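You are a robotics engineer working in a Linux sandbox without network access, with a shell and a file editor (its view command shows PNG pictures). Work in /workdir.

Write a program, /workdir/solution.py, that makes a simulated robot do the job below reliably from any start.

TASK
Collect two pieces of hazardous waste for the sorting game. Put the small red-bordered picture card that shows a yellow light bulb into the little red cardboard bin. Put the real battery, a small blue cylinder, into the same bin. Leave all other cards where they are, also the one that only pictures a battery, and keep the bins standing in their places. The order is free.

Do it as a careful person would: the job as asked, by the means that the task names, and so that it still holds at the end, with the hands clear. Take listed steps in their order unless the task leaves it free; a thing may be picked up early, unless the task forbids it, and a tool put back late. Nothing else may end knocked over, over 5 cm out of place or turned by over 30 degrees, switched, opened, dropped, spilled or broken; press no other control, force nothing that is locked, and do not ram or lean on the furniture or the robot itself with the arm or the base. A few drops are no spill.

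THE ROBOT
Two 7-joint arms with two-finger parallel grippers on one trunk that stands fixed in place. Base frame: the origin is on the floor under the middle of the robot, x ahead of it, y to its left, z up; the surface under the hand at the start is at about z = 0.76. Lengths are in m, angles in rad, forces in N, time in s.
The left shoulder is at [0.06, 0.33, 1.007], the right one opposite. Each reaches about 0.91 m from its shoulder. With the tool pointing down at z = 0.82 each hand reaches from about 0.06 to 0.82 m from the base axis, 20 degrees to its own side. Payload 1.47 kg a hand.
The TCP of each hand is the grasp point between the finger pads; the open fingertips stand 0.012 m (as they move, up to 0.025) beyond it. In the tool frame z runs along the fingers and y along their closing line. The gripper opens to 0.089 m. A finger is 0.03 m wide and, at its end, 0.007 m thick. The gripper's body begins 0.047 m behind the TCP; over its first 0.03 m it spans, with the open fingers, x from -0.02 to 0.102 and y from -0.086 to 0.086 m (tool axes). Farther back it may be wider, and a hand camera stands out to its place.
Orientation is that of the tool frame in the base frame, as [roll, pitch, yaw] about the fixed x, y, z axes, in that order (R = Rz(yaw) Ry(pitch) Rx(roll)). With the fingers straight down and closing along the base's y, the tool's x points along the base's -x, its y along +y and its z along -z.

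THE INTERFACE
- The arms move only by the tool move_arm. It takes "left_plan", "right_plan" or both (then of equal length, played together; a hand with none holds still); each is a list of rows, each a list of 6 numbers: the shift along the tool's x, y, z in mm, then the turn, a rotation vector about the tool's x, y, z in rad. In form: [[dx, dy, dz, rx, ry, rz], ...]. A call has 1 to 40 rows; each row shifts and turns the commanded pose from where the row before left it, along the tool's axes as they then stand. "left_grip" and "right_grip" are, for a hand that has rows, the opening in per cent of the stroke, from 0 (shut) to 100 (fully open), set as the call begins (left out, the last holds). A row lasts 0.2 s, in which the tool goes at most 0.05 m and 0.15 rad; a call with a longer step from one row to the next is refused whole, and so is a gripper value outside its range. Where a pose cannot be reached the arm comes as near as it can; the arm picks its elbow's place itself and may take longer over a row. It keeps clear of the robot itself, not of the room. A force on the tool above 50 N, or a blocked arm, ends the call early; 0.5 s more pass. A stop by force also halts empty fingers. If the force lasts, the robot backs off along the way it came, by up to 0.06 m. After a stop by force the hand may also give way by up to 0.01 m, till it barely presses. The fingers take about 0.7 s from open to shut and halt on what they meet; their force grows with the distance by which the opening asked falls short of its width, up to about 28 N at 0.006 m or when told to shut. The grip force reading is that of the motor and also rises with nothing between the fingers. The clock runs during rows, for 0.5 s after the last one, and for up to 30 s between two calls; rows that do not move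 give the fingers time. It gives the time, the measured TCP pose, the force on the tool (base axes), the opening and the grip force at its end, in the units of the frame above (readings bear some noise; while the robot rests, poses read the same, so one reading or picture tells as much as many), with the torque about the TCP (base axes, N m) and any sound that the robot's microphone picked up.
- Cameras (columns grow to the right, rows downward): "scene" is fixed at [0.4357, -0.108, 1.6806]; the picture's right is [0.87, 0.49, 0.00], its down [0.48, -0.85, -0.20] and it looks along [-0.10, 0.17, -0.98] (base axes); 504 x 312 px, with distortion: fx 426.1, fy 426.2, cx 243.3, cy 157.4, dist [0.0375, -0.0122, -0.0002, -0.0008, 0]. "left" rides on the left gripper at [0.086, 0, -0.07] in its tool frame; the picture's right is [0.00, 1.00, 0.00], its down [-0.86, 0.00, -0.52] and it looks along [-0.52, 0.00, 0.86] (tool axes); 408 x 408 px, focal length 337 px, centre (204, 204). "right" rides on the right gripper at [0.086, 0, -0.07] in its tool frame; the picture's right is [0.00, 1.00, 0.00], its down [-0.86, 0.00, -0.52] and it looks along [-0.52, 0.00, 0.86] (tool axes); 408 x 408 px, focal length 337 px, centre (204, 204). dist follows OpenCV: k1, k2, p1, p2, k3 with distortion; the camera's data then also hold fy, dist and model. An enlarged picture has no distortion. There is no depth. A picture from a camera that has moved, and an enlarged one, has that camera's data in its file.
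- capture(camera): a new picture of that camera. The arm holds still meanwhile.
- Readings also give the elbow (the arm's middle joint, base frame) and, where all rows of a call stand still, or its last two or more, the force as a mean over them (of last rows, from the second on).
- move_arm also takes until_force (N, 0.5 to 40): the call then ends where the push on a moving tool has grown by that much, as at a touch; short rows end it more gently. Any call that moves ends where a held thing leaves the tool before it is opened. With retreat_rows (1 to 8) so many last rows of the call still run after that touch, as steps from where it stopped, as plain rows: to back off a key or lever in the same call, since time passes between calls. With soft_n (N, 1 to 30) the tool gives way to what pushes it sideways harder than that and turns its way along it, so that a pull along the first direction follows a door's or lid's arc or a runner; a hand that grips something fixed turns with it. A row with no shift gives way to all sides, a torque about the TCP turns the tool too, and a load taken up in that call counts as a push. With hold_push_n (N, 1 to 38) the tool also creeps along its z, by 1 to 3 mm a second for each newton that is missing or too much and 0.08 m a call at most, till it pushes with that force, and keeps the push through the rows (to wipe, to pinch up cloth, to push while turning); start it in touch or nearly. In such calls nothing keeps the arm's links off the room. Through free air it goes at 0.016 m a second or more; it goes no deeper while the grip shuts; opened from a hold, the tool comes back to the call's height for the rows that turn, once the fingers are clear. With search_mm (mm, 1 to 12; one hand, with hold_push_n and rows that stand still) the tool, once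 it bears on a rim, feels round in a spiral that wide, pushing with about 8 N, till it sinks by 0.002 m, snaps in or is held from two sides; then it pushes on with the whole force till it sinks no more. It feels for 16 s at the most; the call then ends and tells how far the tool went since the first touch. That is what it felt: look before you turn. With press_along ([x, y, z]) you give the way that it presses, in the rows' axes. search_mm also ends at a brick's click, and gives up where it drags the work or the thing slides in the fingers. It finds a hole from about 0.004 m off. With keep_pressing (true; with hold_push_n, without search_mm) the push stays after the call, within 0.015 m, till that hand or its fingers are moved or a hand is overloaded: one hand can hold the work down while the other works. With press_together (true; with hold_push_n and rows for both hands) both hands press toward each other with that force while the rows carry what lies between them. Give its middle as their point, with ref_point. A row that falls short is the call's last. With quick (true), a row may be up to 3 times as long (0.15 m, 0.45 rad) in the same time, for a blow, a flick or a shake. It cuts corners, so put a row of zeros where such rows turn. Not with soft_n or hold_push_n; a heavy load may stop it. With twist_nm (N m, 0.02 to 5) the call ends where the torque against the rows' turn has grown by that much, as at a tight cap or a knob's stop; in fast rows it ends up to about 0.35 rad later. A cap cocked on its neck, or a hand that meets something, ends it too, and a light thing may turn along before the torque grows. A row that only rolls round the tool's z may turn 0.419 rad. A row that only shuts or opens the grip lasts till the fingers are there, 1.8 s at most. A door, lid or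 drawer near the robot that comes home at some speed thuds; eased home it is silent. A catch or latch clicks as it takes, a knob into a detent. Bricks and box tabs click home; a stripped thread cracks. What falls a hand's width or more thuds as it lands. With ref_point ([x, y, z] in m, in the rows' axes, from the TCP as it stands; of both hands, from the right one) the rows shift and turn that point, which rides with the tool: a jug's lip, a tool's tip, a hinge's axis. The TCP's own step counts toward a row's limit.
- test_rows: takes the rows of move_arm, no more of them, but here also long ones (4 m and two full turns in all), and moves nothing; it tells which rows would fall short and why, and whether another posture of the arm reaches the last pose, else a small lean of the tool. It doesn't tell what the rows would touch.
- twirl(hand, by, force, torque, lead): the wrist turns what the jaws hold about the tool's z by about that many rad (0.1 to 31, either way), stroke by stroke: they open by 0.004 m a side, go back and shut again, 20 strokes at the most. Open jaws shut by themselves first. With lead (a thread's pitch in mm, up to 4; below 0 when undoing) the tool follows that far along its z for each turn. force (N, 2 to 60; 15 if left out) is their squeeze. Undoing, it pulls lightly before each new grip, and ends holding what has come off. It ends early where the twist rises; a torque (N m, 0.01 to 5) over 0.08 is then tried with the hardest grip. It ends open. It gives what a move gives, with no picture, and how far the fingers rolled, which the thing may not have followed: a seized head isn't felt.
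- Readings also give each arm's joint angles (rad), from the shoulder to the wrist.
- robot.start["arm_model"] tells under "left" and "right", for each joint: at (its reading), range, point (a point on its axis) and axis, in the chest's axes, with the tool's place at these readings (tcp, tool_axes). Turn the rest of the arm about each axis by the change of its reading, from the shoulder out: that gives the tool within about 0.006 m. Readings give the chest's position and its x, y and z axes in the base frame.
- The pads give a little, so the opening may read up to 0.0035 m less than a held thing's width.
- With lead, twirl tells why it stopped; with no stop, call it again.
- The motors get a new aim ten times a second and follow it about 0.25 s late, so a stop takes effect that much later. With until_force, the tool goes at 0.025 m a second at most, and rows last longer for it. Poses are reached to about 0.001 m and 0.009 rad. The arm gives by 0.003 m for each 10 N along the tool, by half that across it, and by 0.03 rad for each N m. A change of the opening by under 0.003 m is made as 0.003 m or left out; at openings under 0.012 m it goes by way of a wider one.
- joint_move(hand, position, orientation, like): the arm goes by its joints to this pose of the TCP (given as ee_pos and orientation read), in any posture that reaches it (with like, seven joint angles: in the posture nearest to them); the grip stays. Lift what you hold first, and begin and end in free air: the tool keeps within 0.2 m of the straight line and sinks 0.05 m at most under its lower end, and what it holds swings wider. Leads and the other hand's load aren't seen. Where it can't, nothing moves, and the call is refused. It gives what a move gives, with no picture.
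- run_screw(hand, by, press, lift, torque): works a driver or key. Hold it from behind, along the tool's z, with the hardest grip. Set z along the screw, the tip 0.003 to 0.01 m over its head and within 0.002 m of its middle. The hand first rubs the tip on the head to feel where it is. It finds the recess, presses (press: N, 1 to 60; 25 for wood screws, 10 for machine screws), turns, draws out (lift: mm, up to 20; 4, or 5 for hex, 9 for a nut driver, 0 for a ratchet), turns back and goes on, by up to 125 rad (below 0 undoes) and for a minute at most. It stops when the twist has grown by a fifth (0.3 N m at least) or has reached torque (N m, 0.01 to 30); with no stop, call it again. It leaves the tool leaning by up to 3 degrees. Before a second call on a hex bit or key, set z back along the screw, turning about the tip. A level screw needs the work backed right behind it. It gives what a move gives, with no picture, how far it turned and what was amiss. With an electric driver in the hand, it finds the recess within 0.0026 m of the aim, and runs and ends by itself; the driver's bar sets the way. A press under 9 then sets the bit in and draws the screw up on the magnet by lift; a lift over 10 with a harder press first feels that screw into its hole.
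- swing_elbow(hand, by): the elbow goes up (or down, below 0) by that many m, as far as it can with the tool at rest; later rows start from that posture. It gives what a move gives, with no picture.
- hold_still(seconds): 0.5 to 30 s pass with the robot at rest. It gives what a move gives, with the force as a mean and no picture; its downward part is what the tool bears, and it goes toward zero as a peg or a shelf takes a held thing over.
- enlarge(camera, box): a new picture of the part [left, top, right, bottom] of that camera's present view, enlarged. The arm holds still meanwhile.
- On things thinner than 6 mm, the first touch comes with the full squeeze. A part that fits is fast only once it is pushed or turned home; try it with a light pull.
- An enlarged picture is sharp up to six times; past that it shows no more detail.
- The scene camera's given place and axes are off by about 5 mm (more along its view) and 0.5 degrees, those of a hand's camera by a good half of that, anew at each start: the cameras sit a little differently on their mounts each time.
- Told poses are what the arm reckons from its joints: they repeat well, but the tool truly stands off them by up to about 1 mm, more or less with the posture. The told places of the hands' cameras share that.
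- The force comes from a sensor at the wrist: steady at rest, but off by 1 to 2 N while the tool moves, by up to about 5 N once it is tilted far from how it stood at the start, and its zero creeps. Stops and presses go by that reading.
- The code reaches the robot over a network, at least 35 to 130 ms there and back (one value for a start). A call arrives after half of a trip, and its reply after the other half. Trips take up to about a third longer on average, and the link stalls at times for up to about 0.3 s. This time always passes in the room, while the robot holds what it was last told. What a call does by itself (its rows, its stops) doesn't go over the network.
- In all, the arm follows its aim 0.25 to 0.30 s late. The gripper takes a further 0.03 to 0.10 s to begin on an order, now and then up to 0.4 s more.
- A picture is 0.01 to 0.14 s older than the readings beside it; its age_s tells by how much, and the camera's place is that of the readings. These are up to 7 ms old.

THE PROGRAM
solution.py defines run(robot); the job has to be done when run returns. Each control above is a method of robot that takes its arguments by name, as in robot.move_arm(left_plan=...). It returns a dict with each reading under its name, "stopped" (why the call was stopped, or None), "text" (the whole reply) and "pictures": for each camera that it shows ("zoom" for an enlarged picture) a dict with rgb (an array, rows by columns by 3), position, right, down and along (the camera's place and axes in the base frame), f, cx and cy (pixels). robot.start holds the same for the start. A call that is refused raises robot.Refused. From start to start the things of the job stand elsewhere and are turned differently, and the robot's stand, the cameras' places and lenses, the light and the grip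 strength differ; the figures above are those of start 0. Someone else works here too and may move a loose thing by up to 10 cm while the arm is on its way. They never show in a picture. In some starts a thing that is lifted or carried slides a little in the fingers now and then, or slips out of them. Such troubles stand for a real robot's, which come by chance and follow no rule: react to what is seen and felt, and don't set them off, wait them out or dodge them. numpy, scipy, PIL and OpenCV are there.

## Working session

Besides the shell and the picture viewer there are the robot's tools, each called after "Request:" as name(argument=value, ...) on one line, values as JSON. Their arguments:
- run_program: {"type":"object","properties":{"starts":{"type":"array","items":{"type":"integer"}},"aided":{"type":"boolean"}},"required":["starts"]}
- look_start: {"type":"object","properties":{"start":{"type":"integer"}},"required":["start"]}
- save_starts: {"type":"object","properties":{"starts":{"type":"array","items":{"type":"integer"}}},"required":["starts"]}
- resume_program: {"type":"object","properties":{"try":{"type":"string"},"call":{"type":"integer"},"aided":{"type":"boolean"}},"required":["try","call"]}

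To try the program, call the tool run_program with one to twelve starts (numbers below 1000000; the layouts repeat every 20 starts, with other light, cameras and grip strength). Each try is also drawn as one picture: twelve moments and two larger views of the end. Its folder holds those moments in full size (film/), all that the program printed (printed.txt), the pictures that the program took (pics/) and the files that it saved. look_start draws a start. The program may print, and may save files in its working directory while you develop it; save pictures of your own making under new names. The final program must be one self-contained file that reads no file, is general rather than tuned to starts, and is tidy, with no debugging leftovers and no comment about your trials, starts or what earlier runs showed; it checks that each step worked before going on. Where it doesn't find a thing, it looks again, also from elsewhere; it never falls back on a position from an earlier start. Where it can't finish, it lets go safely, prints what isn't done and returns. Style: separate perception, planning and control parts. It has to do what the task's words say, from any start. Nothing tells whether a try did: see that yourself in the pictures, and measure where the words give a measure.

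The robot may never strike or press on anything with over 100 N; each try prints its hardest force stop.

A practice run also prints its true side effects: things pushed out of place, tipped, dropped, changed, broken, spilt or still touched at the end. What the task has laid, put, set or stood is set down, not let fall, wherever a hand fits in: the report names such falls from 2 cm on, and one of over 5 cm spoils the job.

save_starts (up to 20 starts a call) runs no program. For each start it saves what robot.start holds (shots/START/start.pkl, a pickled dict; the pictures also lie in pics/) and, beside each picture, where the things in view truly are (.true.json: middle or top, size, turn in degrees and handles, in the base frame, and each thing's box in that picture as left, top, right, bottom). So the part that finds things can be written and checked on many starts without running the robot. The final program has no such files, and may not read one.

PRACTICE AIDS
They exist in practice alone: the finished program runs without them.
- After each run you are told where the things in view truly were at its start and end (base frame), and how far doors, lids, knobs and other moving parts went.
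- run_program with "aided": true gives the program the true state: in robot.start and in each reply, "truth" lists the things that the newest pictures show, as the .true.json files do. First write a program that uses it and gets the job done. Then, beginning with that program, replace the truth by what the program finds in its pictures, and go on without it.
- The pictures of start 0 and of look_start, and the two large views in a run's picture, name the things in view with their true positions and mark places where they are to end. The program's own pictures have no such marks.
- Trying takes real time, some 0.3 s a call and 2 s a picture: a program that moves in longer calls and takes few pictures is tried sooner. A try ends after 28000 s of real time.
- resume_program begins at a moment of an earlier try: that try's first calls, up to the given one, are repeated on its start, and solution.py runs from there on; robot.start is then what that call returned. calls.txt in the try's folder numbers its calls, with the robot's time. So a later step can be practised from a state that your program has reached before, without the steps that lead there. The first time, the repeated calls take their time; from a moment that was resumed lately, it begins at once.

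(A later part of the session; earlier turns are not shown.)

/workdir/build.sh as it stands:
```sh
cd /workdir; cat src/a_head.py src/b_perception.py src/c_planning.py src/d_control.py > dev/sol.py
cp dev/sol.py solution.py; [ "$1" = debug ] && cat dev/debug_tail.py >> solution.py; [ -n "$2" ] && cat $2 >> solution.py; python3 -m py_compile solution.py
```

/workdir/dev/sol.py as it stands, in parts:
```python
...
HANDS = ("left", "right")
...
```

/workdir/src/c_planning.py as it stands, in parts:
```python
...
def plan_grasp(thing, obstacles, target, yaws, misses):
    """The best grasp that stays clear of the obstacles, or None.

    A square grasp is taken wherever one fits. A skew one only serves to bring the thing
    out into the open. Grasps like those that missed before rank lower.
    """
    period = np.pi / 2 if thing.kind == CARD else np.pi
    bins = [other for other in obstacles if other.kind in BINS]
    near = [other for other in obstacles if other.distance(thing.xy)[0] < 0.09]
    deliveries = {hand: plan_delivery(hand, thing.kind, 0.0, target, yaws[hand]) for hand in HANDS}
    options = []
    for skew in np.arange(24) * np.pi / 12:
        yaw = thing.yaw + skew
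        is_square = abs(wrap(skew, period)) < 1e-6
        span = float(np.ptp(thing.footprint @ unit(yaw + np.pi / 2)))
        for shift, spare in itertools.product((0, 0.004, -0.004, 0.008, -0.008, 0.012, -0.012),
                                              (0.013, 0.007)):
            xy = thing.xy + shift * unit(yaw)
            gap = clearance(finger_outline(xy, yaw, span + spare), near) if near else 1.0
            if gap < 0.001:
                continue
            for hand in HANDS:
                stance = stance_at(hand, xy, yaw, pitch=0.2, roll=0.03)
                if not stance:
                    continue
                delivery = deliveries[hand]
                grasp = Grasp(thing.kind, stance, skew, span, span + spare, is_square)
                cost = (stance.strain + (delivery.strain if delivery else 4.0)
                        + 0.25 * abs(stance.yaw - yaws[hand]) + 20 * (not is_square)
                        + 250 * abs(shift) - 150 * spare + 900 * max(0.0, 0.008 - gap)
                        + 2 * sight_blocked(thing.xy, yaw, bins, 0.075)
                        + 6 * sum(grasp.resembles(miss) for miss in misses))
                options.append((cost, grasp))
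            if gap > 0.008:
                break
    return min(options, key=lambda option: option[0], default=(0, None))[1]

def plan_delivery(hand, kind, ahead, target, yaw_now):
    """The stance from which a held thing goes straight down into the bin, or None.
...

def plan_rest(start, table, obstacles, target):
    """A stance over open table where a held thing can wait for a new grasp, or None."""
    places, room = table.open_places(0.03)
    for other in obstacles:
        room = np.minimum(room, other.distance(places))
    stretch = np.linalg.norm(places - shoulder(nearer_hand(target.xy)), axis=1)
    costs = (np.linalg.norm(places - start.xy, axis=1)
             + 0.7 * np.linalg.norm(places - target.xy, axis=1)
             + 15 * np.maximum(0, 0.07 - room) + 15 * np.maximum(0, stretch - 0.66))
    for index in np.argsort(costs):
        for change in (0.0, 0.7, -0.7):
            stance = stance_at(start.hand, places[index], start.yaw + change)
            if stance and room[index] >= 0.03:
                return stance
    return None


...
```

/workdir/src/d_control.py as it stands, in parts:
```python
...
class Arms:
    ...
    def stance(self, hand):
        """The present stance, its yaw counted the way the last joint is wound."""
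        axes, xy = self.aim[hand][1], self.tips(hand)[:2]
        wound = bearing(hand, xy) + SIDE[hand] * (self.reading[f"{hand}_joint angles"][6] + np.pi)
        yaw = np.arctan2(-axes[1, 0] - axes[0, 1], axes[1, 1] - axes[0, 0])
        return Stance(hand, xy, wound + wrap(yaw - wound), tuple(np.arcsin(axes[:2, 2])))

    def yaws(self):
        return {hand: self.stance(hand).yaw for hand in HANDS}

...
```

```bash
cd /workdir && cat src/b_perception.py
```

```text
# ----------------------------------------------------------------------------
# Perception
# ----------------------------------------------------------------------------

WORK_AREA = np.array([[0.30, -0.75], [0.86, 0.75]])
LIKELY, SURE = 0.22, 0.5     # scores: worth a closer look; good enough to act on

# Edges of a finger's outline as its camera sees them, in mm from the middle of the pad's tip.
PAD_EDGES = [[[-14.8, 0.0, -23.6], [-14.8, 0.0, -5.6]],
             [[-11.3, 0.0, -2.3], [11.7, 0.0, -2.3]],
             [[14.7, 2.0, -1.9], [14.7, 6.5, -1.9]],
             [[15.2, 7.2, -3.1], [15.2, 7.2, -14.6]]]


def ramp(value, low, high):
    return np.clip((value - low) / (high - low), 0, 1).astype(np.float32)


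def disc(diameter):
    size = max(3, int(diameter) | 1)
    return cv2.getStructuringElement(cv2.MORPH_ELLIPSE, (size, size))


def sample(image, pixels, outside=0.0):
    """Values of an image between its pixels; pixels has the shape (rows, columns, 2)."""
    return cv2.remap(image, (pixels - 0.5).astype(np.float32), None, cv2.INTER_LINEAR,
                     borderMode=cv2.BORDER_CONSTANT, borderValue=outside)


def climb(score, start, steps):
    """The parameters near start with the best score, and that score."""
    start, steps = np.asarray(start, float), np.asarray(steps, float)
    simplex = np.vstack([np.zeros(len(start)), np.eye(len(start))])
    best = minimize(lambda u: -score(start + u * steps), simplex[0], method="Nelder-Mead",
                    options={"initial_simplex": simplex, "xatol": 0.02, "fatol": 1e-3,
                             "maxfev": 150})
    return start + best.x * steps, -best.fun


class View:
    """One picture with its camera's geometry and its colour cues (each 0 to 1).

    For a hand camera, opening is the gripper's opening and mount the error of the
    camera's told place along the picture's right, down and viewing axes.
    """

    # The picture's right, down and viewing axes of a hand camera, in the tool frame.
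    AXES_IN_TOOL = np.array([[0.0, 1.0, 0.0], [-0.8559, 0.0, -0.5172], [-0.5172, 0.0, 0.8559]])

    def __init__(self, picture, opening=None, mount=(0.0, 0.0, 0.0)):
        self.axes = np.array([picture["right"], picture["down"], picture["along"]], float)
        self.told_place = np.array(picture["position"], float)
        self.place = self.told_place + np.asarray(mount) @ self.axes
        self.focal = np.array([picture["f"], picture.get("fy", picture["f"])], float)
        self.centre = np.array([picture["cx"], picture["cy"]], float)
        self.radial = np.array(picture.get("dist", (0.0, 0.0)), float)[:2]
        self.opening = opening
        rgb = cv2.GaussianBlur(np.asarray(picture["rgb"], np.float32), (0, 0), 0.6)
        self.r, self.g, self.b = cv2.split(rgb)

    # Camera geometry

    def _stretch(self, flat):
        radius2 = np.minimum((flat ** 2).sum(-1, keepdims=True), 1.0)
        return 1 + self.radial[0] * radius2 + self.radial[1] * radius2 ** 2

    def project(self, points):
        local = (np.asarray(points) - self.place) @ self.axes.T
        flat = local[..., :2] / np.maximum(local[..., 2:], 0.01)
        return flat * self._stretch(flat) * self.focal + self.centre

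    def on_plane(self, pixels, z):
        """Where the rays through these pixels meet the level plane at height z."""
        flat = (np.asarray(pixels) - self.centre) / self.focal
        rays = flat / self._stretch(flat) @ self.axes[:2] + self.axes[2]
        fall = np.minimum(rays[..., 2:], -1e-3)
        return self.place[:2] + rays[..., :2] * (z - self.place[2]) / fall

    def scale(self, xy, z=TABLE_Z):
        """Pixels per metre at a place."""
        return self.focal[0] / max((np.append(xy, z) - self.place) @ self.axes[2], 0.05)

    def from_tool(self, points):
        """Base frame places of points given in the frame of the tool that bears the camera."""
        return (points - CAMERA_IN_TOOL) @ self.AXES_IN_TOOL.T @ self.axes + self.told_place

    def region(self, points):
        """Mask of the pixels that the convex body with these corners covers."""
        mask = np.zeros(self.r.shape, np.uint8)
        outline = np.clip(hull(self.project(points)) - 0.5, -1e4, 1e4)
        cv2.fillConvexPoly(mask, np.round(outline).astype(np.int32), 1)
        return mask > 0

    @cached_property
    def clear(self):
        """1 where the camera's own fingers are not in the way."""
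        hidden = np.zeros(self.r.shape, bool)
        if self.opening is not None:
            half, tip = self.opening / 2, tip_reach(self.opening)
            parts = [box((-0.016, 0.016), (half, half + 0.0075), (tip, tip - 0.04)),
                     box((-0.012, 0.012), (half, half + 0.015), (tip - 0.008, tip - 0.045)),
                     np.vstack([box((-0.016, 0.016), (half, half + 0.019), (tip - 0.04,)),
                                box((-0.016, 0.016), (half, half + 0.06), (tip - 0.065,))])]
            for part, side in itertools.product(parts, (1, -1)):
                hidden |= self.region(self.from_tool(part * [1, side, 1]))
        return 1 - cv2.dilate(hidden.astype(np.float32), disc(5))

    # Colour cues

    @cached_property
    def table_tint(self):
        """Red and green of the blue table top as shares of its blue."""
        red, green = self.r / (self.b + 1), self.g / (self.b + 1)
        table = (self.b > 110) & (abs(red - 0.48) < 0.16) & (abs(green - 0.72) < 0.1)
        if table.mean() < 0.03:
            return 0.47, 0.71
        unclipped = table & (self.g <= np.percentile(self.g[table], 20))
        return float(np.median(red[table])), float(np.median(green[unclipped]))

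    @cached_property
    def red(self):
        return (ramp(self.r - np.maximum(1.25 * self.g, 0.85 * self.b), 0, 30)
                * (1 - self.yellow))

    @cached_property
    def green(self):
        return (ramp(self.g - np.maximum(1.2 * self.r, 0.85 * self.b), 2, 12)
                * (1 - ramp(self.r, 120, 150)))

    @cached_property
    def yellow(self):
        return (ramp(np.minimum(self.r, self.g) - self.b, 20, 50)
                * ramp(self.g / (self.r + 1), 0.6, 0.72))

    @cached_property
    def navy(self):
        """A blue deeper than that of the table or of a shadow on it."""
        return ramp(self.table_tint[1] * self.b - np.maximum(self.g, self.r), 6, 15)

    @cached_property
    def pale(self):
        """White, grey or silver."""
        brightest = np.maximum(np.maximum(self.r, self.g), self.b)
        evenness = np.minimum(np.minimum(self.r, self.g), self.b) / (brightest + 1)
        tint = self.table_tint[0]
        return ramp(evenness, tint + 0.08, tint + 0.24) * ramp(brightest, 45, 75)

    @cached_property
    def black(self):
        brightest = np.maximum(np.maximum(self.r, self.g), self.b)
        return (1 - ramp(brightest, 45, 175)) * (1 - self.green) * (1 - self.red)

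    @cached_property
    def bare(self):
        """The empty table top."""
        bluish = ramp(self.b - self.r, 20, 35) * ramp(self.b - self.g, 10, 20)
        return bluish * (1 - self.pale) * (1 - self.navy)

    @cached_property
    def steel(self):
        """Without colour, light or dark, as bare metal that mirrors the room or the hand."""
        return (1 - self.bare) * (1 - self.navy) * (1 - self.red) * (1 - self.green)

    # Measurements

    def blobs(self, cue, z, least, most):
        """Middles of the patches of a cue whose area, taken at height z, is within limits."""
        mask = cv2.morphologyEx((cue * self.clear > 0.5).astype(np.uint8),
                                cv2.MORPH_CLOSE, disc(5))
        middles = []
        for contour in cv2.findContours(mask, cv2.RETR_EXTERNAL, cv2.CHAIN_APPROX_SIMPLE)[0]:
            if len(contour) < 4:
                continue
            outline = self.on_plane(cv2.convexHull(contour)[:, 0] + 0.5, z)
            moments = cv2.moments((outline * 1000).astype(np.float32))
            if least <= moments["m00"] / 1e6 <= most:
                middle = np.array([moments["m10"], moments["m01"]]) / moments["m00"] / 1000
                if (middle > WORK_AREA[0]).all() and (middle < WORK_AREA[1]).all():
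                    middles.append(middle)
        return middles

    def contrast(self, cue, starts, ends, band):
        """How much more a cue shows just left of these edges than just right of them.

        Stretches that are hidden or out of the picture count as 0.
        """
        edges = ends - starts
        lengths = np.linalg.norm(edges, axis=1) + 1e-9
        total = np.cumsum(lengths)
        stations = (np.arange(120) + 0.5) / 120 * total[-1]
        index = np.searchsorted(total, stations)
        along = edges[index] / lengths[index, None]
        points = ends[index] - along * (total[index] - stations)[:, None]
        inward = along[:, ::-1] * [-1, 1]
        depths = band * np.array([0.1, 0.3, 0.55, 0.9, -0.1, -0.3, -0.55, -0.9])
        pixels = points + depths[:, None, None] * inward
        votes = (sample(cue, pixels) - 0.5) * sample(self.clear, pixels)
        return float(votes[:4].mean() - votes[4:].mean())

    def outline_score(self, cue, corners, band):
        """Contrast of a cue along the outline of a convex body."""
        outline = hull(self.project(corners))
        return self.contrast(cue, outline, np.roll(outline, -1, axis=0), band)

    def share(self, cue, corners):
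        """Mean of a cue over the visible part of a convex body."""
        inside = self.region(corners) & (self.clear > 0.5)
        return float(cue[inside].mean()) if inside.any() else 0.0


def measure_mount(picture, opening):
    """Error of a hand camera's told place, from where its own fingertips appear.

    Returns the error along the picture's axes and the score of the fit.
    """
    view = View(picture)
    half, tip = opening / 2, tip_reach(opening)
    pad = np.array(PAD_EDGES) / 1000 + [0, half, tip]
    edges = view.from_tool(np.vstack([pad, pad[:, ::-1] * [1, -1, 1]]))

    def score(mount, band):
        pixels = view.project(edges - np.asarray(mount) @ view.axes)
        return view.contrast(view.black, pixels[:, 0], pixels[:, 1], band)

    mount = max(itertools.product(np.linspace(-0.009, 0.009, 7), repeat=3),
                key=lambda m: score(m, 12))
    mount, _ = climb(lambda m: score(m, 10), mount, [0.002] * 3)
    return climb(lambda m: score(m, 4), mount, [0.0007] * 3)


def fit_thing(kind, score, seed, yaws, spread):
    """Pose near the seed at which score(thing, coarse) is best."""
    def at(pose, coarse):
        return score(Thing(kind, np.array(pose[:2]), pose[2]), coarse)

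    shifts = [np.zeros(2)] + [spread * unit(a) for a in np.arange(6) * np.pi / 3]
    starts = [max(([*(seed + shift), yaw] for shift in shifts), key=lambda p: at(p, True))
              for yaw in yaws]
    starts.sort(key=lambda p: -at(p, True))
    if at(starts[0], True) < LIKELY / 2:
        return Thing(kind, seed, 0.0)
    fits = []
    for start in starts[:len(starts) // 5]:
        pose, _ = climb(lambda p: at(p, True), start, [0.003, 0.003, 0.1])
        fits.append(climb(lambda p: at(p, False), pose, [0.001, 0.001, 0.03]))
    pose, best = max(fits, key=lambda fit: fit[1])
    return Thing(kind, pose[:2], wrap(pose[2]), best)


def find_bins(view, kind):
    cue = view.red if kind == RED_BIN else view.green
    cue = cv2.morphologyEx(cue, cv2.MORPH_CLOSE, disc(5))
    for seed in view.blobs(cue, TABLE_Z + BIN_HEIGHT / 2, 0.002, 0.025):
        scale = view.scale(seed)

        def score(thing, coarse):
            band = max(3.0, scale * (0.012 if coarse else 0.003))
            return view.outline_score(cue, thing.corners, band)

        yield fit_thing(kind, score, seed, np.arange(20) * np.pi / 10, 0.01)


def find_bulb_cards(view):
    """Cards with a red border round a pale field that bears a bulb's worth of yellow.

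    From afar the border blurs away; the card's outline alone makes it likely, never sure.
    """
    field = square(CARD_FIELD, CARD_THICKNESS)
    for seed in view.blobs(view.yellow, TABLE_Z + CARD_THICKNESS, 30e-6, 350e-6):
        band = max(1.5, view.scale(seed) * 0.0027)

        def score(thing, coarse):
            width = band * (1.5 if coarse else 1.0)
            border = (view.outline_score(view.red, thing.corners, width)
                      - view.outline_score(view.red, thing.to_base(field), width)) / 2
            outline = -view.outline_score(view.bare, thing.corners, 2 * width)
            return max(border, 0.25 * border + 0.38 * outline)

        card = fit_thing(CARD, score, seed, np.arange(10) * np.pi / 20, 0.0025)
        if 0.12 < view.share(view.yellow, card.to_base(field)) < 0.4:
            yield card


def find_card_backs(view):
    """Cards that lie face down: pale squares without a picture."""
    cue = cv2.morphologyEx(view.pale, cv2.MORPH_CLOSE, disc(5))
    for seed in view.blobs(cue, TABLE_Z + CARD_THICKNESS, 450e-6, 1400e-6):
        scale = view.scale(seed)

        def score(thing, coarse):
            band = max(2.0, scale * (0.006 if coarse else 0.003))
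            return view.outline_score(cue, thing.corners, band)

        card = fit_thing(CARD, score, seed, np.arange(10) * np.pi / 20, 0.003)
        if card.score > LIKELY and view.share(cue, card.corners) > 0.85:
            yield card


def battery_skin(view, middle, axis, stations, half_angle=np.pi / 2):
    """Arcs round the side of a battery that faces the camera, at stations along its axis."""
    across = np.cross(axis, view.place - middle)
    across /= np.linalg.norm(across)
    angles = np.linspace(-half_angle, half_angle, 7)[:, None]
    arc = np.cos(angles) * np.cross(across, axis) + np.sin(angles) * across
    return middle + np.outer(stations, axis)[:, None] + arc * BATTERY_DIAMETER / 2


def sleeve_score(view, cue, middle, axis, band, ends_only=False):
    """Contrast of a cue round the blue sleeve of a battery, given the sleeve's middle."""
    arcs = view.project(battery_skin(view, middle, axis, (SLEEVE_LENGTH / 2, -SLEEVE_LENGTH / 2)))
    runs = np.array([arcs[0], arcs[1, ::-1]])
    if ends_only:
        return view.contrast(cue, np.vstack(runs[:, :-1]), np.vstack(runs[:, 1:]), band)
    return view.contrast(cue, np.vstack(runs), np.roll(np.vstack(runs), -1, axis=0), band)


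def sleeve_cue(view, scale):
    """Deep blue, with the print and the glints on it filled in."""
    return cv2.morphologyEx(view.navy, cv2.MORPH_CLOSE, disc(scale * 0.005))


def find_batteries(view):
    """Blue sleeves, each with the silver collar at one of its ends."""
    height = TABLE_Z + BATTERY_DIAMETER / 2
    tried = []
    for seed in view.blobs(view.navy, height, 60e-6, 1400e-6):
        if any(sleeve.distance(seed)[0] < 0 for sleeve in tried):
            continue
        scale = view.scale(seed)
        cue = sleeve_cue(view, scale)

        def score(thing, coarse):
            band = max(2.5, scale * (0.008 if coarse else 0.004))
            return sleeve_score(view, cue, np.append(thing.xy, height), thing.axis, band)

        sleeve = fit_thing(BATTERY, score, seed, np.arange(12) * np.pi / 12, 0.008)
        middle = np.append(sleeve.xy, height)

        def skin_share(colour, first, last):
            skin = battery_skin(view, middle, sleeve.axis, np.linspace(first, last, 12), 0.8)
            return float(sample(colour, view.project(skin)).mean())

        def collar_share(sign):
            first, last, beyond = sign * (SLEEVE_LENGTH / 2 + COLLAR_LENGTH * np.arange(3))
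            return skin_share(view.steel, first, last) - skin_share(view.steel, last, beyond) / 2

        side = max((1, -1), key=collar_share)
        blue = skin_share(cue, -SLEEVE_LENGTH / 2, SLEEVE_LENGTH / 2)
        if sleeve.score > LIKELY and blue > 0.45 and collar_share(side) > 0.15:
            tried.append(sleeve)
            yield Thing(BATTERY, sleeve.xy + side * unit(sleeve.yaw) * COLLAR_LENGTH / 2,
                        wrap(sleeve.yaw + (side < 0) * np.pi), sleeve.score)


def find(view, kind):
    """All likely sightings of a kind of thing in a view, the best first."""
    if kind == CARD:
        found = find_bulb_cards(view)
    elif kind == BATTERY:
        found = find_batteries(view)
    else:
        found = find_bins(view, kind)
    return sorted((thing for thing in found if thing.score > LIKELY), key=lambda t: -t.score)


def in_plain_view(view, thing, bins):
    """Whether the place of a thing is in the picture and behind neither finger nor bin."""
    free = view.clear.copy()
    for other in bins:
        free[view.region(other.corners)] = 0
    middle = thing.corners.mean(0)
    points = np.array([middle + (thing.corners - middle) * share for share in (0.3, 0.6, 0.9)])
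    return sample(free, view.project(points)).mean() > 0.85


def held_offset(view, kind, skew):
    """How far ahead of the fingers' middle, away from the camera, a held thing sits.

    skew is the hand's yaw less the thing's. None if it doesn't show between the fingers.
    """
    underside = tip_reach(view.opening) + TIP_LIFT[kind]

    def between_fingers(shape, ahead):
        return view.from_tool(shape * [-1, 1, -1] + [-ahead, 0, underside])

    if kind == CARD:
        cue = np.maximum(view.pale, view.yellow)

        def score(ahead):
            field = between_fingers(square(CARD_FIELD, CARD_THICKNESS), ahead)
            return view.outline_score(cue, field, 12)
    else:
        middle, beyond = between_fingers(box((0, 1), (0,), (BATTERY_DIAMETER / 2,)),
                                         -np.cos(skew) * COLLAR_LENGTH / 2)
        axis, cue = beyond - middle, sleeve_cue(view, view.scale(middle[:2], middle[2]))

        def score(ahead):
            return sleeve_score(view, cue, middle + ahead * axis, axis, 10, ends_only=True)

    best, ahead = max((score(ahead), ahead) for ahead in np.arange(-0.025, 0.025, 0.0005))
    return ahead if best > LIKELY else None


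def shows_in_bin(view, container, kind):
    """Whether the card's pale field or the battery's blue shows within a bin's rim."""
    mouth = container.to_base(BIN_SHAPE[:len(BIN_RIM)] * [0.94, 0.9, 1])
    cue = np.maximum(view.pale, view.yellow) if kind == CARD else view.navy
    scale = view.scale(container.xy)
    mask = ((cue * view.clear > 0.5) & view.region(mouth)).astype(np.uint8)
    mask = cv2.morphologyEx(mask, cv2.MORPH_CLOSE, disc(scale * 0.003))
    mask = cv2.morphologyEx(mask, cv2.MORPH_OPEN, disc(scale * 0.004))
    return mask.sum() / scale ** 2 > (170e-6 if kind == CARD else 80e-6)


class TableMap:
    """Where bare table top has been seen, on a grid over the work area."""
    CELL = 0.005

    def __init__(self):
        xs, ys = (np.arange(low, high, self.CELL) for low, high in WORK_AREA.T)
        self.points = np.stack(np.meshgrid(xs, ys, [TABLE_Z], indexing="ij"), -1)[:, :, 0]
        self.bare = np.zeros(self.points.shape[:2], bool)

    def add(self, view):
        self.bare |= sample(view.bare * view.clear, view.project(self.points)) > 0.5

    def was_bare(self, xy):
        nearby = np.linalg.norm(self.points[..., :2] - xy, axis=-1) < 0.01
        return nearby.any() and self.bare[nearby].mean() > 0.5

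    def open_places(self, radius):
        """Places with at least this much bare table all round, and how much each has."""
        padded = np.pad(self.bare, 1).astype(np.uint8)
        room = cv2.distanceTransform(padded, cv2.DIST_L2, 5)[1:-1:3, 1:-1:3] * self.CELL
        return self.points[::3, ::3, :2][room >= radius], room[room >= radius]
```

```bash
cd /workdir && cat lg.sh; ls runs | tail -5; cat runs/018_start24/printed.txt | head -30; sh lg.sh 018_start24 1 110 | cut -c1-200
```

```text
# usage: lg.sh run from to
awk -v a=$2 -v b=$3 '/^[0-9]/{n=$1} n>=a&&n<=b' runs/$1/log.txt | grep -v "green_bin\|mount" | sed "s/{'camera': //; s/capture/cap/; s/ F \[[^]]*\]//; s/stopped in row//; s/([a-z]* hand): the force on the tool.*/FORCE/; s/; the commanded.*//; s/[][,(')}]//g; s/\b0\././g; s/ g -1//; s/light_bulb_//" | cut -c1-150
017_start14
017_start16
017_start4
018_start24
018_start4
Setback: the light bulb card has moved
Setback: a move ended early (stopped in row 7 (right hand): the held thing left the tool; the commanded pose is now the measured one)
Not done: the light bulb card was not seen in the red bin.
The battery is in the red bin.
1 t 1.5 left 3 g 100.0 .44 .2212 1.1126 yaw 0 j7 -2.782 J .6 -.3 -.3 w .0888 .1   
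1 t 1.5 right 3 g 100.0 .4401 -.22 1.1124 yaw 0 j7 -2.665 J 1.1 -.4 -.6 w .0888 .1   
2 cap left lig .536 -.129 .761 114.0 0 red .721 -.159 .785 -108.0 0 aa  .557 .158 .767 119.0 0
3 cap right lig .536 -.129 .761 114.0 0 red .721 -.159 .785 -108.0 0 aa  .557 .158 .767 119.0 0
    see red_bin  .7199 -.1562 162 score .84 camz 1.18 ERR -1.1 2.8 .4
4 joint_move t 3.8 right .339 -.271 -.049 1.906 -.01 1.504 -2.85 None
    see card  .5343 -.1285 24 score .55 camz 1.17 ERR -1.7 .5 .0
    see card  .5342 -.1285 24 score .65 camz 1.18 ERR -1.8 .5 .3
    see battery .5567 .1595 -62 score .72 camz 1.12 ERR -.3 1.5 -1.0
    see battery .5562 .1596 -62 score .69 camz 1.18 ERR -.8 1.6 -.6
    see red_bin  .7197 -.156  162 score .83 camz 1.17 ERR -1.3 3.0 .3
    see red_bin  .7199 -.1562 162 score .84 camz 1.18 ERR -1.1 2.8 .4
5 t 8.1 left 13 .3397 .5208 1.0622 yaw 92 j7 -1.874 J .1 -.6 -.5 w .0888 .0   
6 joint_move t 9.5 left -.564 -.478 -.03 2.222 -.009 1.398 -2.129 None
7 t 12.1 right 6 g 100.0 .5334 -.1291 .9281 yaw 0 j7 -2.74 J .4 .2 .0 w .0888 .0   
8 cap right lig .536 -.129 .761 114.0 0 red .721 -.159 .785 -108.0 0 aa  .557 .158 .767 119.0 0
    see red_bin  .7217 -.1564 162 score .77 camz 1.00 ERR .7 2.6 .5
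    see card  .5359 -.1291 24 score .80 camz 1.00 ERR -.1 -.1 .1
9 t 14.8 right 9 g 48.4 .5355 -.13 .8593 yaw -66 j7 -1.609 J .5 .3 -.1 w .0428 .0   
10 t 16.5 right 2 g 48.4 .5357 -.1299 .8587 yaw -66 j7 -1.611 J .5 .3 -.1 w .0428 .1   
11 cap right lig .536 -.129 .761 114.0 0 red .721 -.159 .785 -108.0 0 aa  .557 .158 .767 119.0 0
    see card  .5353 -.1288 24 score .81 camz .93 ERR -.5 -.5 .0
12 t 19.9 right 13 .5349 -.1285 .8084 yaw -66 j7 -1.613 J .5 .4 -.1 w .0428 .0   
13 cap right lig .556 -.056 .761 113.0 0 red .721 -.159 .785 -108.0 0 aa  .557 .158 .767 119.0 0
    see card  .5554 -.0556 23 score .82 camz .88 ERR -.6 -.4 .4
14 t 21.6 right 5 .5352 -.1285 .8593 yaw -66 j7 -1.604 J .5 .3 -.1 w .0428 .0   
15 t 22.8 right 3 g 100.0 .5551 -.0561 .9278 yaw -66 j7 -1.489 J .5 .4 -.0 w .0888 .0   
16 cap right lig .556 -.056 .761 113.0 0 red .721 -.159 .785 -108.0 0 aa  .557 .158 .767 119.0 0
    see red_bin  .722  -.1557 163 score .51 camz 1.00 ERR -2.6 2.2 .6
    see card  .5554 -.0545 23 score .79 camz 1.00 ERR -1.6 .0 .0
17 t 26.5 right 14 .3393 -.5201 1.0625 yaw -92 j7 -1.855 J .1 -.6 -.5 w .0888 .1   
18 joint_move t 28.0 right -.564 -.482 -.028 2.222 -.01 1.401 -2.128 None
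19 t 32.8 left 17 g 48.4 .5561 -.0527 .8592 yaw 113 j7 -.26 J .2 .7 .6 w .0433 .2   
20 t 34.5 left 2 g 48.4 .5557 -.0539 .858 yaw 113 j7 -.258 J .2 .7 .6 w .0433 .1   
21 cap left lig .556 -.056 .761 113.0 0 red .721 -.159 .785 -108.0 0 aa  .557 .158 .767 119.0 0
    see card  .5568 -.0535 23 score .79 camz .93 ERR 2.0 -1.7 .1
22 t 37.9 left 13 .5563 -.0539 .8072 yaw 113 j7 -.234 J .2 .8 .6 w .0433 .0   
23 cap left lig .556 -.056 .761 113.0 0 red .721 -.159 .785 -108.0 0 aa  .557 .158 .767 119.0 0
    see card  .5564 -.0535 23 score .79 camz .88 ERR 2.2 -1.3 -.2
24 t 39.7 left 5 .5567 -.0533 .7895 yaw 113 j7 -.239 J .2 .8 .6 w .0433 .0   
25 cap left lig .556 -.056 .761 113.0 0 red .721 -.159 .785 -108.0 0 aa  .557 .158 .767 119.0 0
    see card  .556  -.0537 23 score .77 camz .86 ERR 2.1 -.9 .1
26 t 41.9 left 11 .5571 -.0531 .7844 yaw 113 j7 -.234 J .2 .8 .6 w .0433 .0  8 FORCE
27 t 42.7 left 1 .5557 -.054 .7843 yaw 113 j7 -.232 J .2 .8 .6 w .0433 .1   
28 t 43.9 left 2 g 32.1 .5557 -.054 .7855 yaw 113 j7 -.232 J .2 .8 .6 w .03 3.8   
29 t 45.0 left 2 g 28.2 .5559 -.054 .7855 yaw 113 j7 -.232 J .2 .8 .6 w .03 15.7   
30 t 46.0 left 2 g 20.3 .5559 -.054 .7855 yaw 113 j7 -.234 J .2 .8 .6 w .03 23.0   
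31 t 48.0 left 7 .5558 -.0536 .8594 yaw 113 j7 -.272 J .2 .7 .6 w .03 23.2   
32 cap left lig .556 -.055 .836 113.0 0 red .721 -.159 .785 -108.0 0 aa  .557 .158 .767 119.0 0
    held light bulb card 2.0816681711721685e-17
33 t 48.8 left 1 .5559 -.0595 .8601 yaw 113 j7 -.265 J .2 .7 .6 w .03 23.1   
34 t 52.8 left 17 .555 -.0593 .7929 yaw 113 j7 -.237 J .3 .8 .6 w .03 23.1   
35 t 55.2 left 11 .5553 -.0601 .7857 yaw 113 j7 -.236 J .3 .8 .5 w .03 23.2  10 FORCE
36 t 56.9 left 2 g 42.8 .5554 -.0601 .7857 yaw 113 j7 -.236 J .3 .8 .5 w .038 .1   
37 t 58.9 left 7 .5549 -.0604 .8598 yaw 113 j7 -.271 J .3 .7 .6 w .038 .2   
38 t 60.0 left 2 g 100.0 .5556 -.0599 .9271 yaw 113 j7 -.302 J .3 .7 .6 w .0888 .0   
39 cap left lig .555 -.061 .761 113.0 0 red .721 -.159 .785 -108.0 0 aa  .557 .158 .767 119.0 0
    see card  .5564 -.0594 23 score .81 camz 1.00 ERR 1.0 -1.9 -.1
40 t 61.5 left 2 g 48.4 .5563 -.0596 .8588 yaw 113 j7 -.281 J .3 .7 .6 w .0433 .1   
41 t 62.4 left 2 g 48.4 .5563 -.0595 .8588 yaw 113 j7 -.281 J .3 .7 .6 w .0433 .0   
42 cap left lig .555 -.061 .761 113.0 0 red .721 -.159 .785 -108.0 0 aa  .557 .158 .767 119.0 0
    see card  .5558 -.0593 23 score .83 camz .93 ERR 1.3 -1.4 -.4
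43 t 65.8 left 13 .5556 -.0591 .8078 yaw 113 j7 -.257 J .3 .8 .5 w .0433 .0   
44 cap left lig .555 -.061 .761 113.0 0 red .721 -.159 .785 -108.0 0 aa  .557 .158 .767 119.0 0
    see card  .5558 -.0592 23 score .77 camz .88 ERR 1.4 -1.4 -.4
45 t 67.6 left 5 .556 -.0593 .7897 yaw 113 j7 -.25 J .3 .8 .5 w .0433 .1   
46 cap left lig .555 -.061 .761 113.0 0 red .721 -.159 .785 -108.0 0 aa  .557 .158 .767 119.0 0
    see card  .5558 -.0591 23 score .78 camz .86 ERR 1.4 -1.4 -.3
47 t 70.3 left 12 .5566 -.0594 .7843 yaw 113 j7 -.248 J .3 .8 .5 w .0433 .2  9 FORCE
48 t 71.0 left 1 .5554 -.0588 .7845 yaw 113 j7 -.246 J .3 .8 .5 w .0433 .0   
49 t 72.2 left 2 g 32.1 .5554 -.0595 .7857 yaw 112 j7 -.257 J .3 .8 .5 w .03 3.7   
50 t 73.4 left 2 g 28.2 .5555 -.0594 .7857 yaw 112 j7 -.257 J .3 .8 .5 w .03 15.5   
51 t 74.3 left 2 g 20.3 .5555 -.0594 .7857 yaw 112 j7 -.257 J .3 .8 .5 w .03 22.8   
52 t 76.3 left 7 .5552 -.0593 .8598 yaw 112 j7 -.291 J .3 .7 .6 w .03 23.4   
53 cap left lig .555 -.061 .836 112.0 0 red .721 -.159 .785 -108.0 0 aa  .557 .158 .767 119.0 0
    held light bulb card 2.0816681711721685e-17
54 t 77.1 left 1 .5553 -.0597 .8595 yaw 112 j7 -.295 J .3 .7 .6 w .03 23.1   
55 t 81.1 left 17 .5545 -.0597 .7935 yaw 112 j7 -.269 J .3 .8 .5 w .03 23.2   
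56 t 83.6 left 12 .5547 -.0599 .7859 yaw 112 j7 -.265 J .3 .8 .5 w .03 23.7  10 FORCE
57 t 84.7 left 2 g 42.8 .5547 -.06 .7859 yaw 112 j7 -.26 J .3 .8 .5 w .038 .0   
58 t 86.7 left 7 .555 -.0597 .8594 yaw 112 j7 -.295 J .3 .7 .5 w .038 .1   
59 t 87.7 left 2 g 100.0 .5545 -.0607 .9272 yaw 112 j7 -.323 J .3 .7 .6 w .0888 .0   
60 cap left lig .555 -.061 .761 112.0 0 red .721 -.159 .785 -108.0 0 aa  .557 .158 .767 119.0 0
    see card  .5562 -.0594 22 score .78 camz 1.00 ERR 1.1 -1.7 .3
61 t 89.5 left 2 g 48.4 .5557 -.0588 .8588 yaw 112 j7 -.304 J .3 .7 .5 w .0424 .0   
62 t 90.5 left 2 g 48.4 .5557 -.0588 .859 yaw 112 j7 -.304 J .3 .7 .5 w .0424 .0   
63 cap left lig .555 -.061 .761 112.0 0 red .721 -.159 .785 -108.0 0 aa  .557 .158 .767 119.0 0
    see card  .5558 -.0588 22 score .82 camz .93 ERR 1.7 -1.6 .0
64 t 93.8 left 13 .5565 -.059 .8078 yaw 112 j7 -.284 J .3 .8 .5 w .0424 .1   
65 cap left lig .555 -.061 .761 112.0 0 red .721 -.159 .785 -108.0 0 aa  .557 .158 .767 119.0 0
    see card  .5558 -.0588 22 score .78 camz .88 ERR 1.7 -1.5 .0
66 t 95.6 left 5 .5565 -.0595 .79 yaw 112 j7 -.278 J .3 .8 .5 w .0424 .1   
67 cap left lig .555 -.061 .761 112.0 0 red .721 -.159 .785 -108.0 0 aa  .557 .158 .767 119.0 0
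    see card  .5551 -.0591 22 score .77 camz .86 ERR 1.7 -.9 .2
68 t 98.4 left 12 .5565 -.059 .7845 yaw 112 j7 -.276 J .3 .8 .5 w .0424 .1  10 FORCE
69 t 99.1 left 1 .5558 -.059 .7843 yaw 112 j7 -.276 J .3 .8 .5 w .0424 .0   
70 t 100.3 left 2 g 32.1 .556 -.0589 .7855 yaw 112 j7 -.276 J .3 .8 .5 w .03 2.5   
71 t 101.7 left 2 g 28.2 .5558 -.059 .7855 yaw 112 j7 -.274 J .3 .8 .5 w .03 13.3   
72 t 102.8 left 2 g 20.3 .5558 -.059 .7855 yaw 112 j7 -.274 J .3 .8 .5 w .03 22.9   
73 t 104.8 left 7 .5552 -.0588 .8598 yaw 112 j7 -.307 J .3 .7 .5 w .03 23.6   
74 cap left lig .555 -.061 .836 112.0 0 red .721 -.159 .785 -108.0 0 aa  .557 .158 .767 119.0 0
    held light bulb card -.0004999999999999796
75 t 105.6 left 1 .555 -.06 .8599 yaw 112 j7 -.305 J .3 .7 .5 w .03 22.8   
76 t 109.6 left 17 .5549 -.0607 .7929 yaw 112 j7 -.279 J .3 .8 .5 w .03 22.8   
77 t 112.4 left 11 .5551 -.0602 .7854 yaw 112 j7 -.278 J .3 .8 .5 w .03 23.3  11 FORCE
78 t 113.5 left 2 g 42.8 .5551 -.0602 .7854 yaw 112 j7 -.278 J .3 .8 .5 w .038 .0   
79 t 115.5 left 7 .5548 -.0601 .8599 yaw 112 j7 -.311 J .3 .7 .5 w .038 .0   
80 t 116.6 left 2 g 100.0 .555 -.0601 .9282 yaw 112 j7 -.339 J .3 .6 .5 w .0888 .0   
81 cap left lig .555 -.062 .761 112.0 0 red .721 -.159 .785 -108.0 0 aa  .557 .158 .767 119.0 0
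    see card  .5566 -.06   22 score .80 camz 1.00 ERR 1.3 -2.3 .2
82 t 118.1 left 3 g 48.4 .5561 -.0596 .8589 yaw 112 j7 -.318 J .3 .7 .5 w .0428 .0   
83 t 119.1 left 2 g 48.4 .5561 -.0593 .859 yaw 112 j7 -.318 J .3 .7 .5 w .0428 .0   
84 cap left lig .555 -.062 .761 112.0 0 red .721 -.159 .785 -108.0 0 aa  .557 .158 .767 119.0 0
    see card  .5561 -.0598 22 score .83 camz .93 ERR 1.7 -1.9 .2
85 t 122.4 left 13 .5564 -.06 .8076 yaw 112 j7 -.298 J .3 .8 .5 w .0428 .1   
86 cap left lig .555 -.062 .761 112.0 0 red .721 -.159 .785 -108.0 0 aa  .557 .158 .767 119.0 0
    see card  .5561 -.0598 22 score .78 camz .88 ERR 1.6 -1.9 .1
87 t 124.3 left 5 .5565 -.0595 .7902 yaw 112 j7 -.3 J .3 .8 .5 w .0428 .0   
88 cap left lig .555 -.062 .761 112.0 0 red .721 -.159 .785 -108.0 0 aa  .557 .158 .767 119.0 0
    see card  .5558 -.0592 22 score .76 camz .86 ERR 2.3 -1.8 -.1
89 t 126.8 left 12 .5565 -.0597 .7845 yaw 112 j7 -.298 J .3 .8 .5 w .0428 .0  9 FORCE
90 t 127.5 left 1 .5565 -.0597 .7845 yaw 112 j7 -.291 J .3 .8 .5 w .0428 .0   
91 t 129.4 left 2 g 32.1 .5559 -.0598 .7854 yaw 112 j7 -.29 J .3 .8 .5 w .03 4.8   
92 t 130.6 left 2 g 28.2 .5559 -.0598 .7854 yaw 112 j7 -.29 J .3 .8 .5 w .03 13.3   
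93 t 131.5 left 2 g 20.3 .5559 -.0598 .7854 yaw 112 j7 -.29 J .3 .8 .5 w .03 22.8   
94 t 133.5 left 7 .5563 -.0602 .8594 yaw 112 j7 -.325 J .3 .7 .5 w .03 23.2   
95 cap left lig .556 -.062 .835 112.0 0 red .721 -.159 .785 -108.0 0 aa  .557 .158 .767 119.0 0
    held light bulb card -.0004999999999999796
96 t 134.3 left 1 .5555 -.0598 .8595 yaw 112 j7 -.323 J .3 .7 .5 w .03 23.5   
97 t 138.3 left 17 .5548 -.0598 .7934 yaw 112 j7 -.298 J .3 .8 .4 w .03 23.5   
98 t 141.3 left 12 .5554 -.0603 .7857 yaw 112 j7 -.293 J .3 .8 .4 w .03 23.2  12 FORCE
99 t 142.5 left 2 g 42.8 .5544 -.0598 .7857 yaw 112 j7 -.293 J .3 .8 .4 w .038 .1   
100 t 144.4 left 7 .5547 -.0597 .8593 yaw 112 j7 -.325 J .3 .7 .5 w .038 .0   
101 t 145.6 left 2 g 100.0 .5546 -.06 .9277 yaw 112 j7 -.347 J .3 .6 .5 w .0888 .0   
102 cap left lig .555 -.062 .761 112.0 0 red .721 -.159 .785 -108.0 0 aa  .557 .158 .767 119.0 0
    see card  .5567 -.0601 22 score .76 camz 1.00 ERR 1.2 -2.3 .3
103 t 147.0 left 3 g 48.4 .5567 -.0605 .8583 yaw 112 j7 -.33 J .3 .7 .5 w .0433 .1   
104 t 148.0 left 2 g 48.4 .5565 -.0603 .8583 yaw 112 j7 -.33 J .3 .7 .5 w .0433 .1   
105 cap left lig .555 -.062 .761 112.0 0 red .721 -.159 .785 -108.0 0 aa  .557 .158 .767 119.0 0
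    see card  .5564 -.0601 22 score .83 camz .93 ERR 1.2 -2.0 .2
106 t 151.3 left 13 .5561 -.0602 .8073 yaw 112 j7 -.312 J .3 .8 .4 w .0433 .0   
107 cap left lig .555 -.062 .761 112.0 0 red .721 -.159 .785 -108.0 0 aa  .557 .158 .767 119.0 0
    see card  .5561 -.0599 22 score .80 camz .88 ERR 1.5 -1.9 .2
108 t 153.1 left 5 .557 -.0603 .7893 yaw 112 j7 -.302 J .3 .8 .4 w .0433 .0   
109 cap left lig .555 -.062 .761 112.0 0 red .721 -.159 .785 -108.0 0 aa  .557 .158 .767 119.0 0
    see card  .556  -.0599 22 score .76 camz .86 ERR 1.6 -1.7 .4
110 t 155.3 left 11 .5571 -.0602 .7843 yaw 112 j7 -.302 J .3 .8 .4 w .0433 .4  7 FORCE
```

```bash
cd /workdir && python3 - <<'E'
p='src/c_planning.py'
s=open(p).read()
s=s.replace('''    deliveries = {hand: plan_delivery(hand, thing.kind, 0.0, target, yaws[hand]) for hand in HANDS}
    options = []
''','''    onward = delivery_costs(thing.kind, target, yaws)
    options = []
''')
s=s.replace('''                delivery = deliveries[hand]
''','')
s=s.replace('''(stance.strain + (delivery.strain if delivery else 4.0)
''','''(stance.strain + onward[hand]
''')
s=s.replace('''def plan_rest(''','''def delivery_costs(kind, target, yaws):
    """Each hand's cost of getting a thing into the bin, if need be by way of the other hand."""
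    stances = [plan_delivery(hand, kind, 0.0, target, yaws[hand]) for hand in HANDS]
    direct = {stance.hand: stance.strain for stance in stances if stance}
    return {hand: direct.get(hand, 4.0 + sum(direct.values())) for hand in HANDS}


def plan_rest(''')
open(p,'w').write(s)
E
cat dev/x.py; sh build.sh debug dev/x.py
```

```text
ARM_LENGTH=0.585
```

Request:
run_program(starts=[24], aided=true)

```text
start 24: the program ran to its end; ended at 137 s after 94 calls; force stops 0; side effects: none; picture: runs/019_start24/film.png
truly, at the start (base frame, m): light bulb card middle [0.536, -0.129, 0.761], turned 114.0 degrees; red hazardous waste bin middle [0.721, -0.159, 0.785], turned -108.0 degrees; aa battery middle [0.557, 0.158, 0.767], turned 119.0 degrees; green recycling bin middle [0.699, 0.101, 0.785], turned -90.0 degrees
truly, at the end (base frame, m): light bulb card middle [0.722, -0.155, 0.763], turned 72.0 degrees; red hazardous waste bin middle [0.72, -0.157, 0.785], turned -108.0 degrees; aa battery middle [0.707, -0.149, 0.772], turned 162.0 degrees
Setback: a move ended early (stopped in row 8 (right hand): the held thing left the tool; the commanded pose is now the measured one)
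The light bulb card is in the red bin.
The battery is in the red bin.
```

```bash
cd /workdir && sh build.sh && tail -16 solution.py && grep -n "truth\|ARM_LENGTH\|open(\|pickle" solution.py; awk 'length>100' solution.py | wc -l; md5sum solution.py
```

```text
            self.put_on_table()
        self.park(HANDS)


def run(robot):
    job = Job(robot)
    job.attempt(job.first_look)
    job.collect()
    if job.binned == set(WASTE):
        job.attempt(job.last_look)
        job.collect()
    if not any(job.attempt(job.withdraw) for _ in range(3)):
        print("Not done: the hands are not clear.")
    for kind in WASTE:
        print(f"The {kind} is in the red bin." if kind in job.binned
              else f"Not done: the {kind} was not seen in the red bin.")
568:ARM_LENGTH, WRIST_OFFSET, WRIST_TO_TIPS = 0.637, 0.076, 0.272
632:    reach = WRIST_OFFSET + np.sqrt(ARM_LENGTH ** 2 - (top_z + WRIST_TO_TIPS - SHOULDER_Z) ** 2)
0
3732d1d6846f71cae558391c863d0f24  solution.py
```

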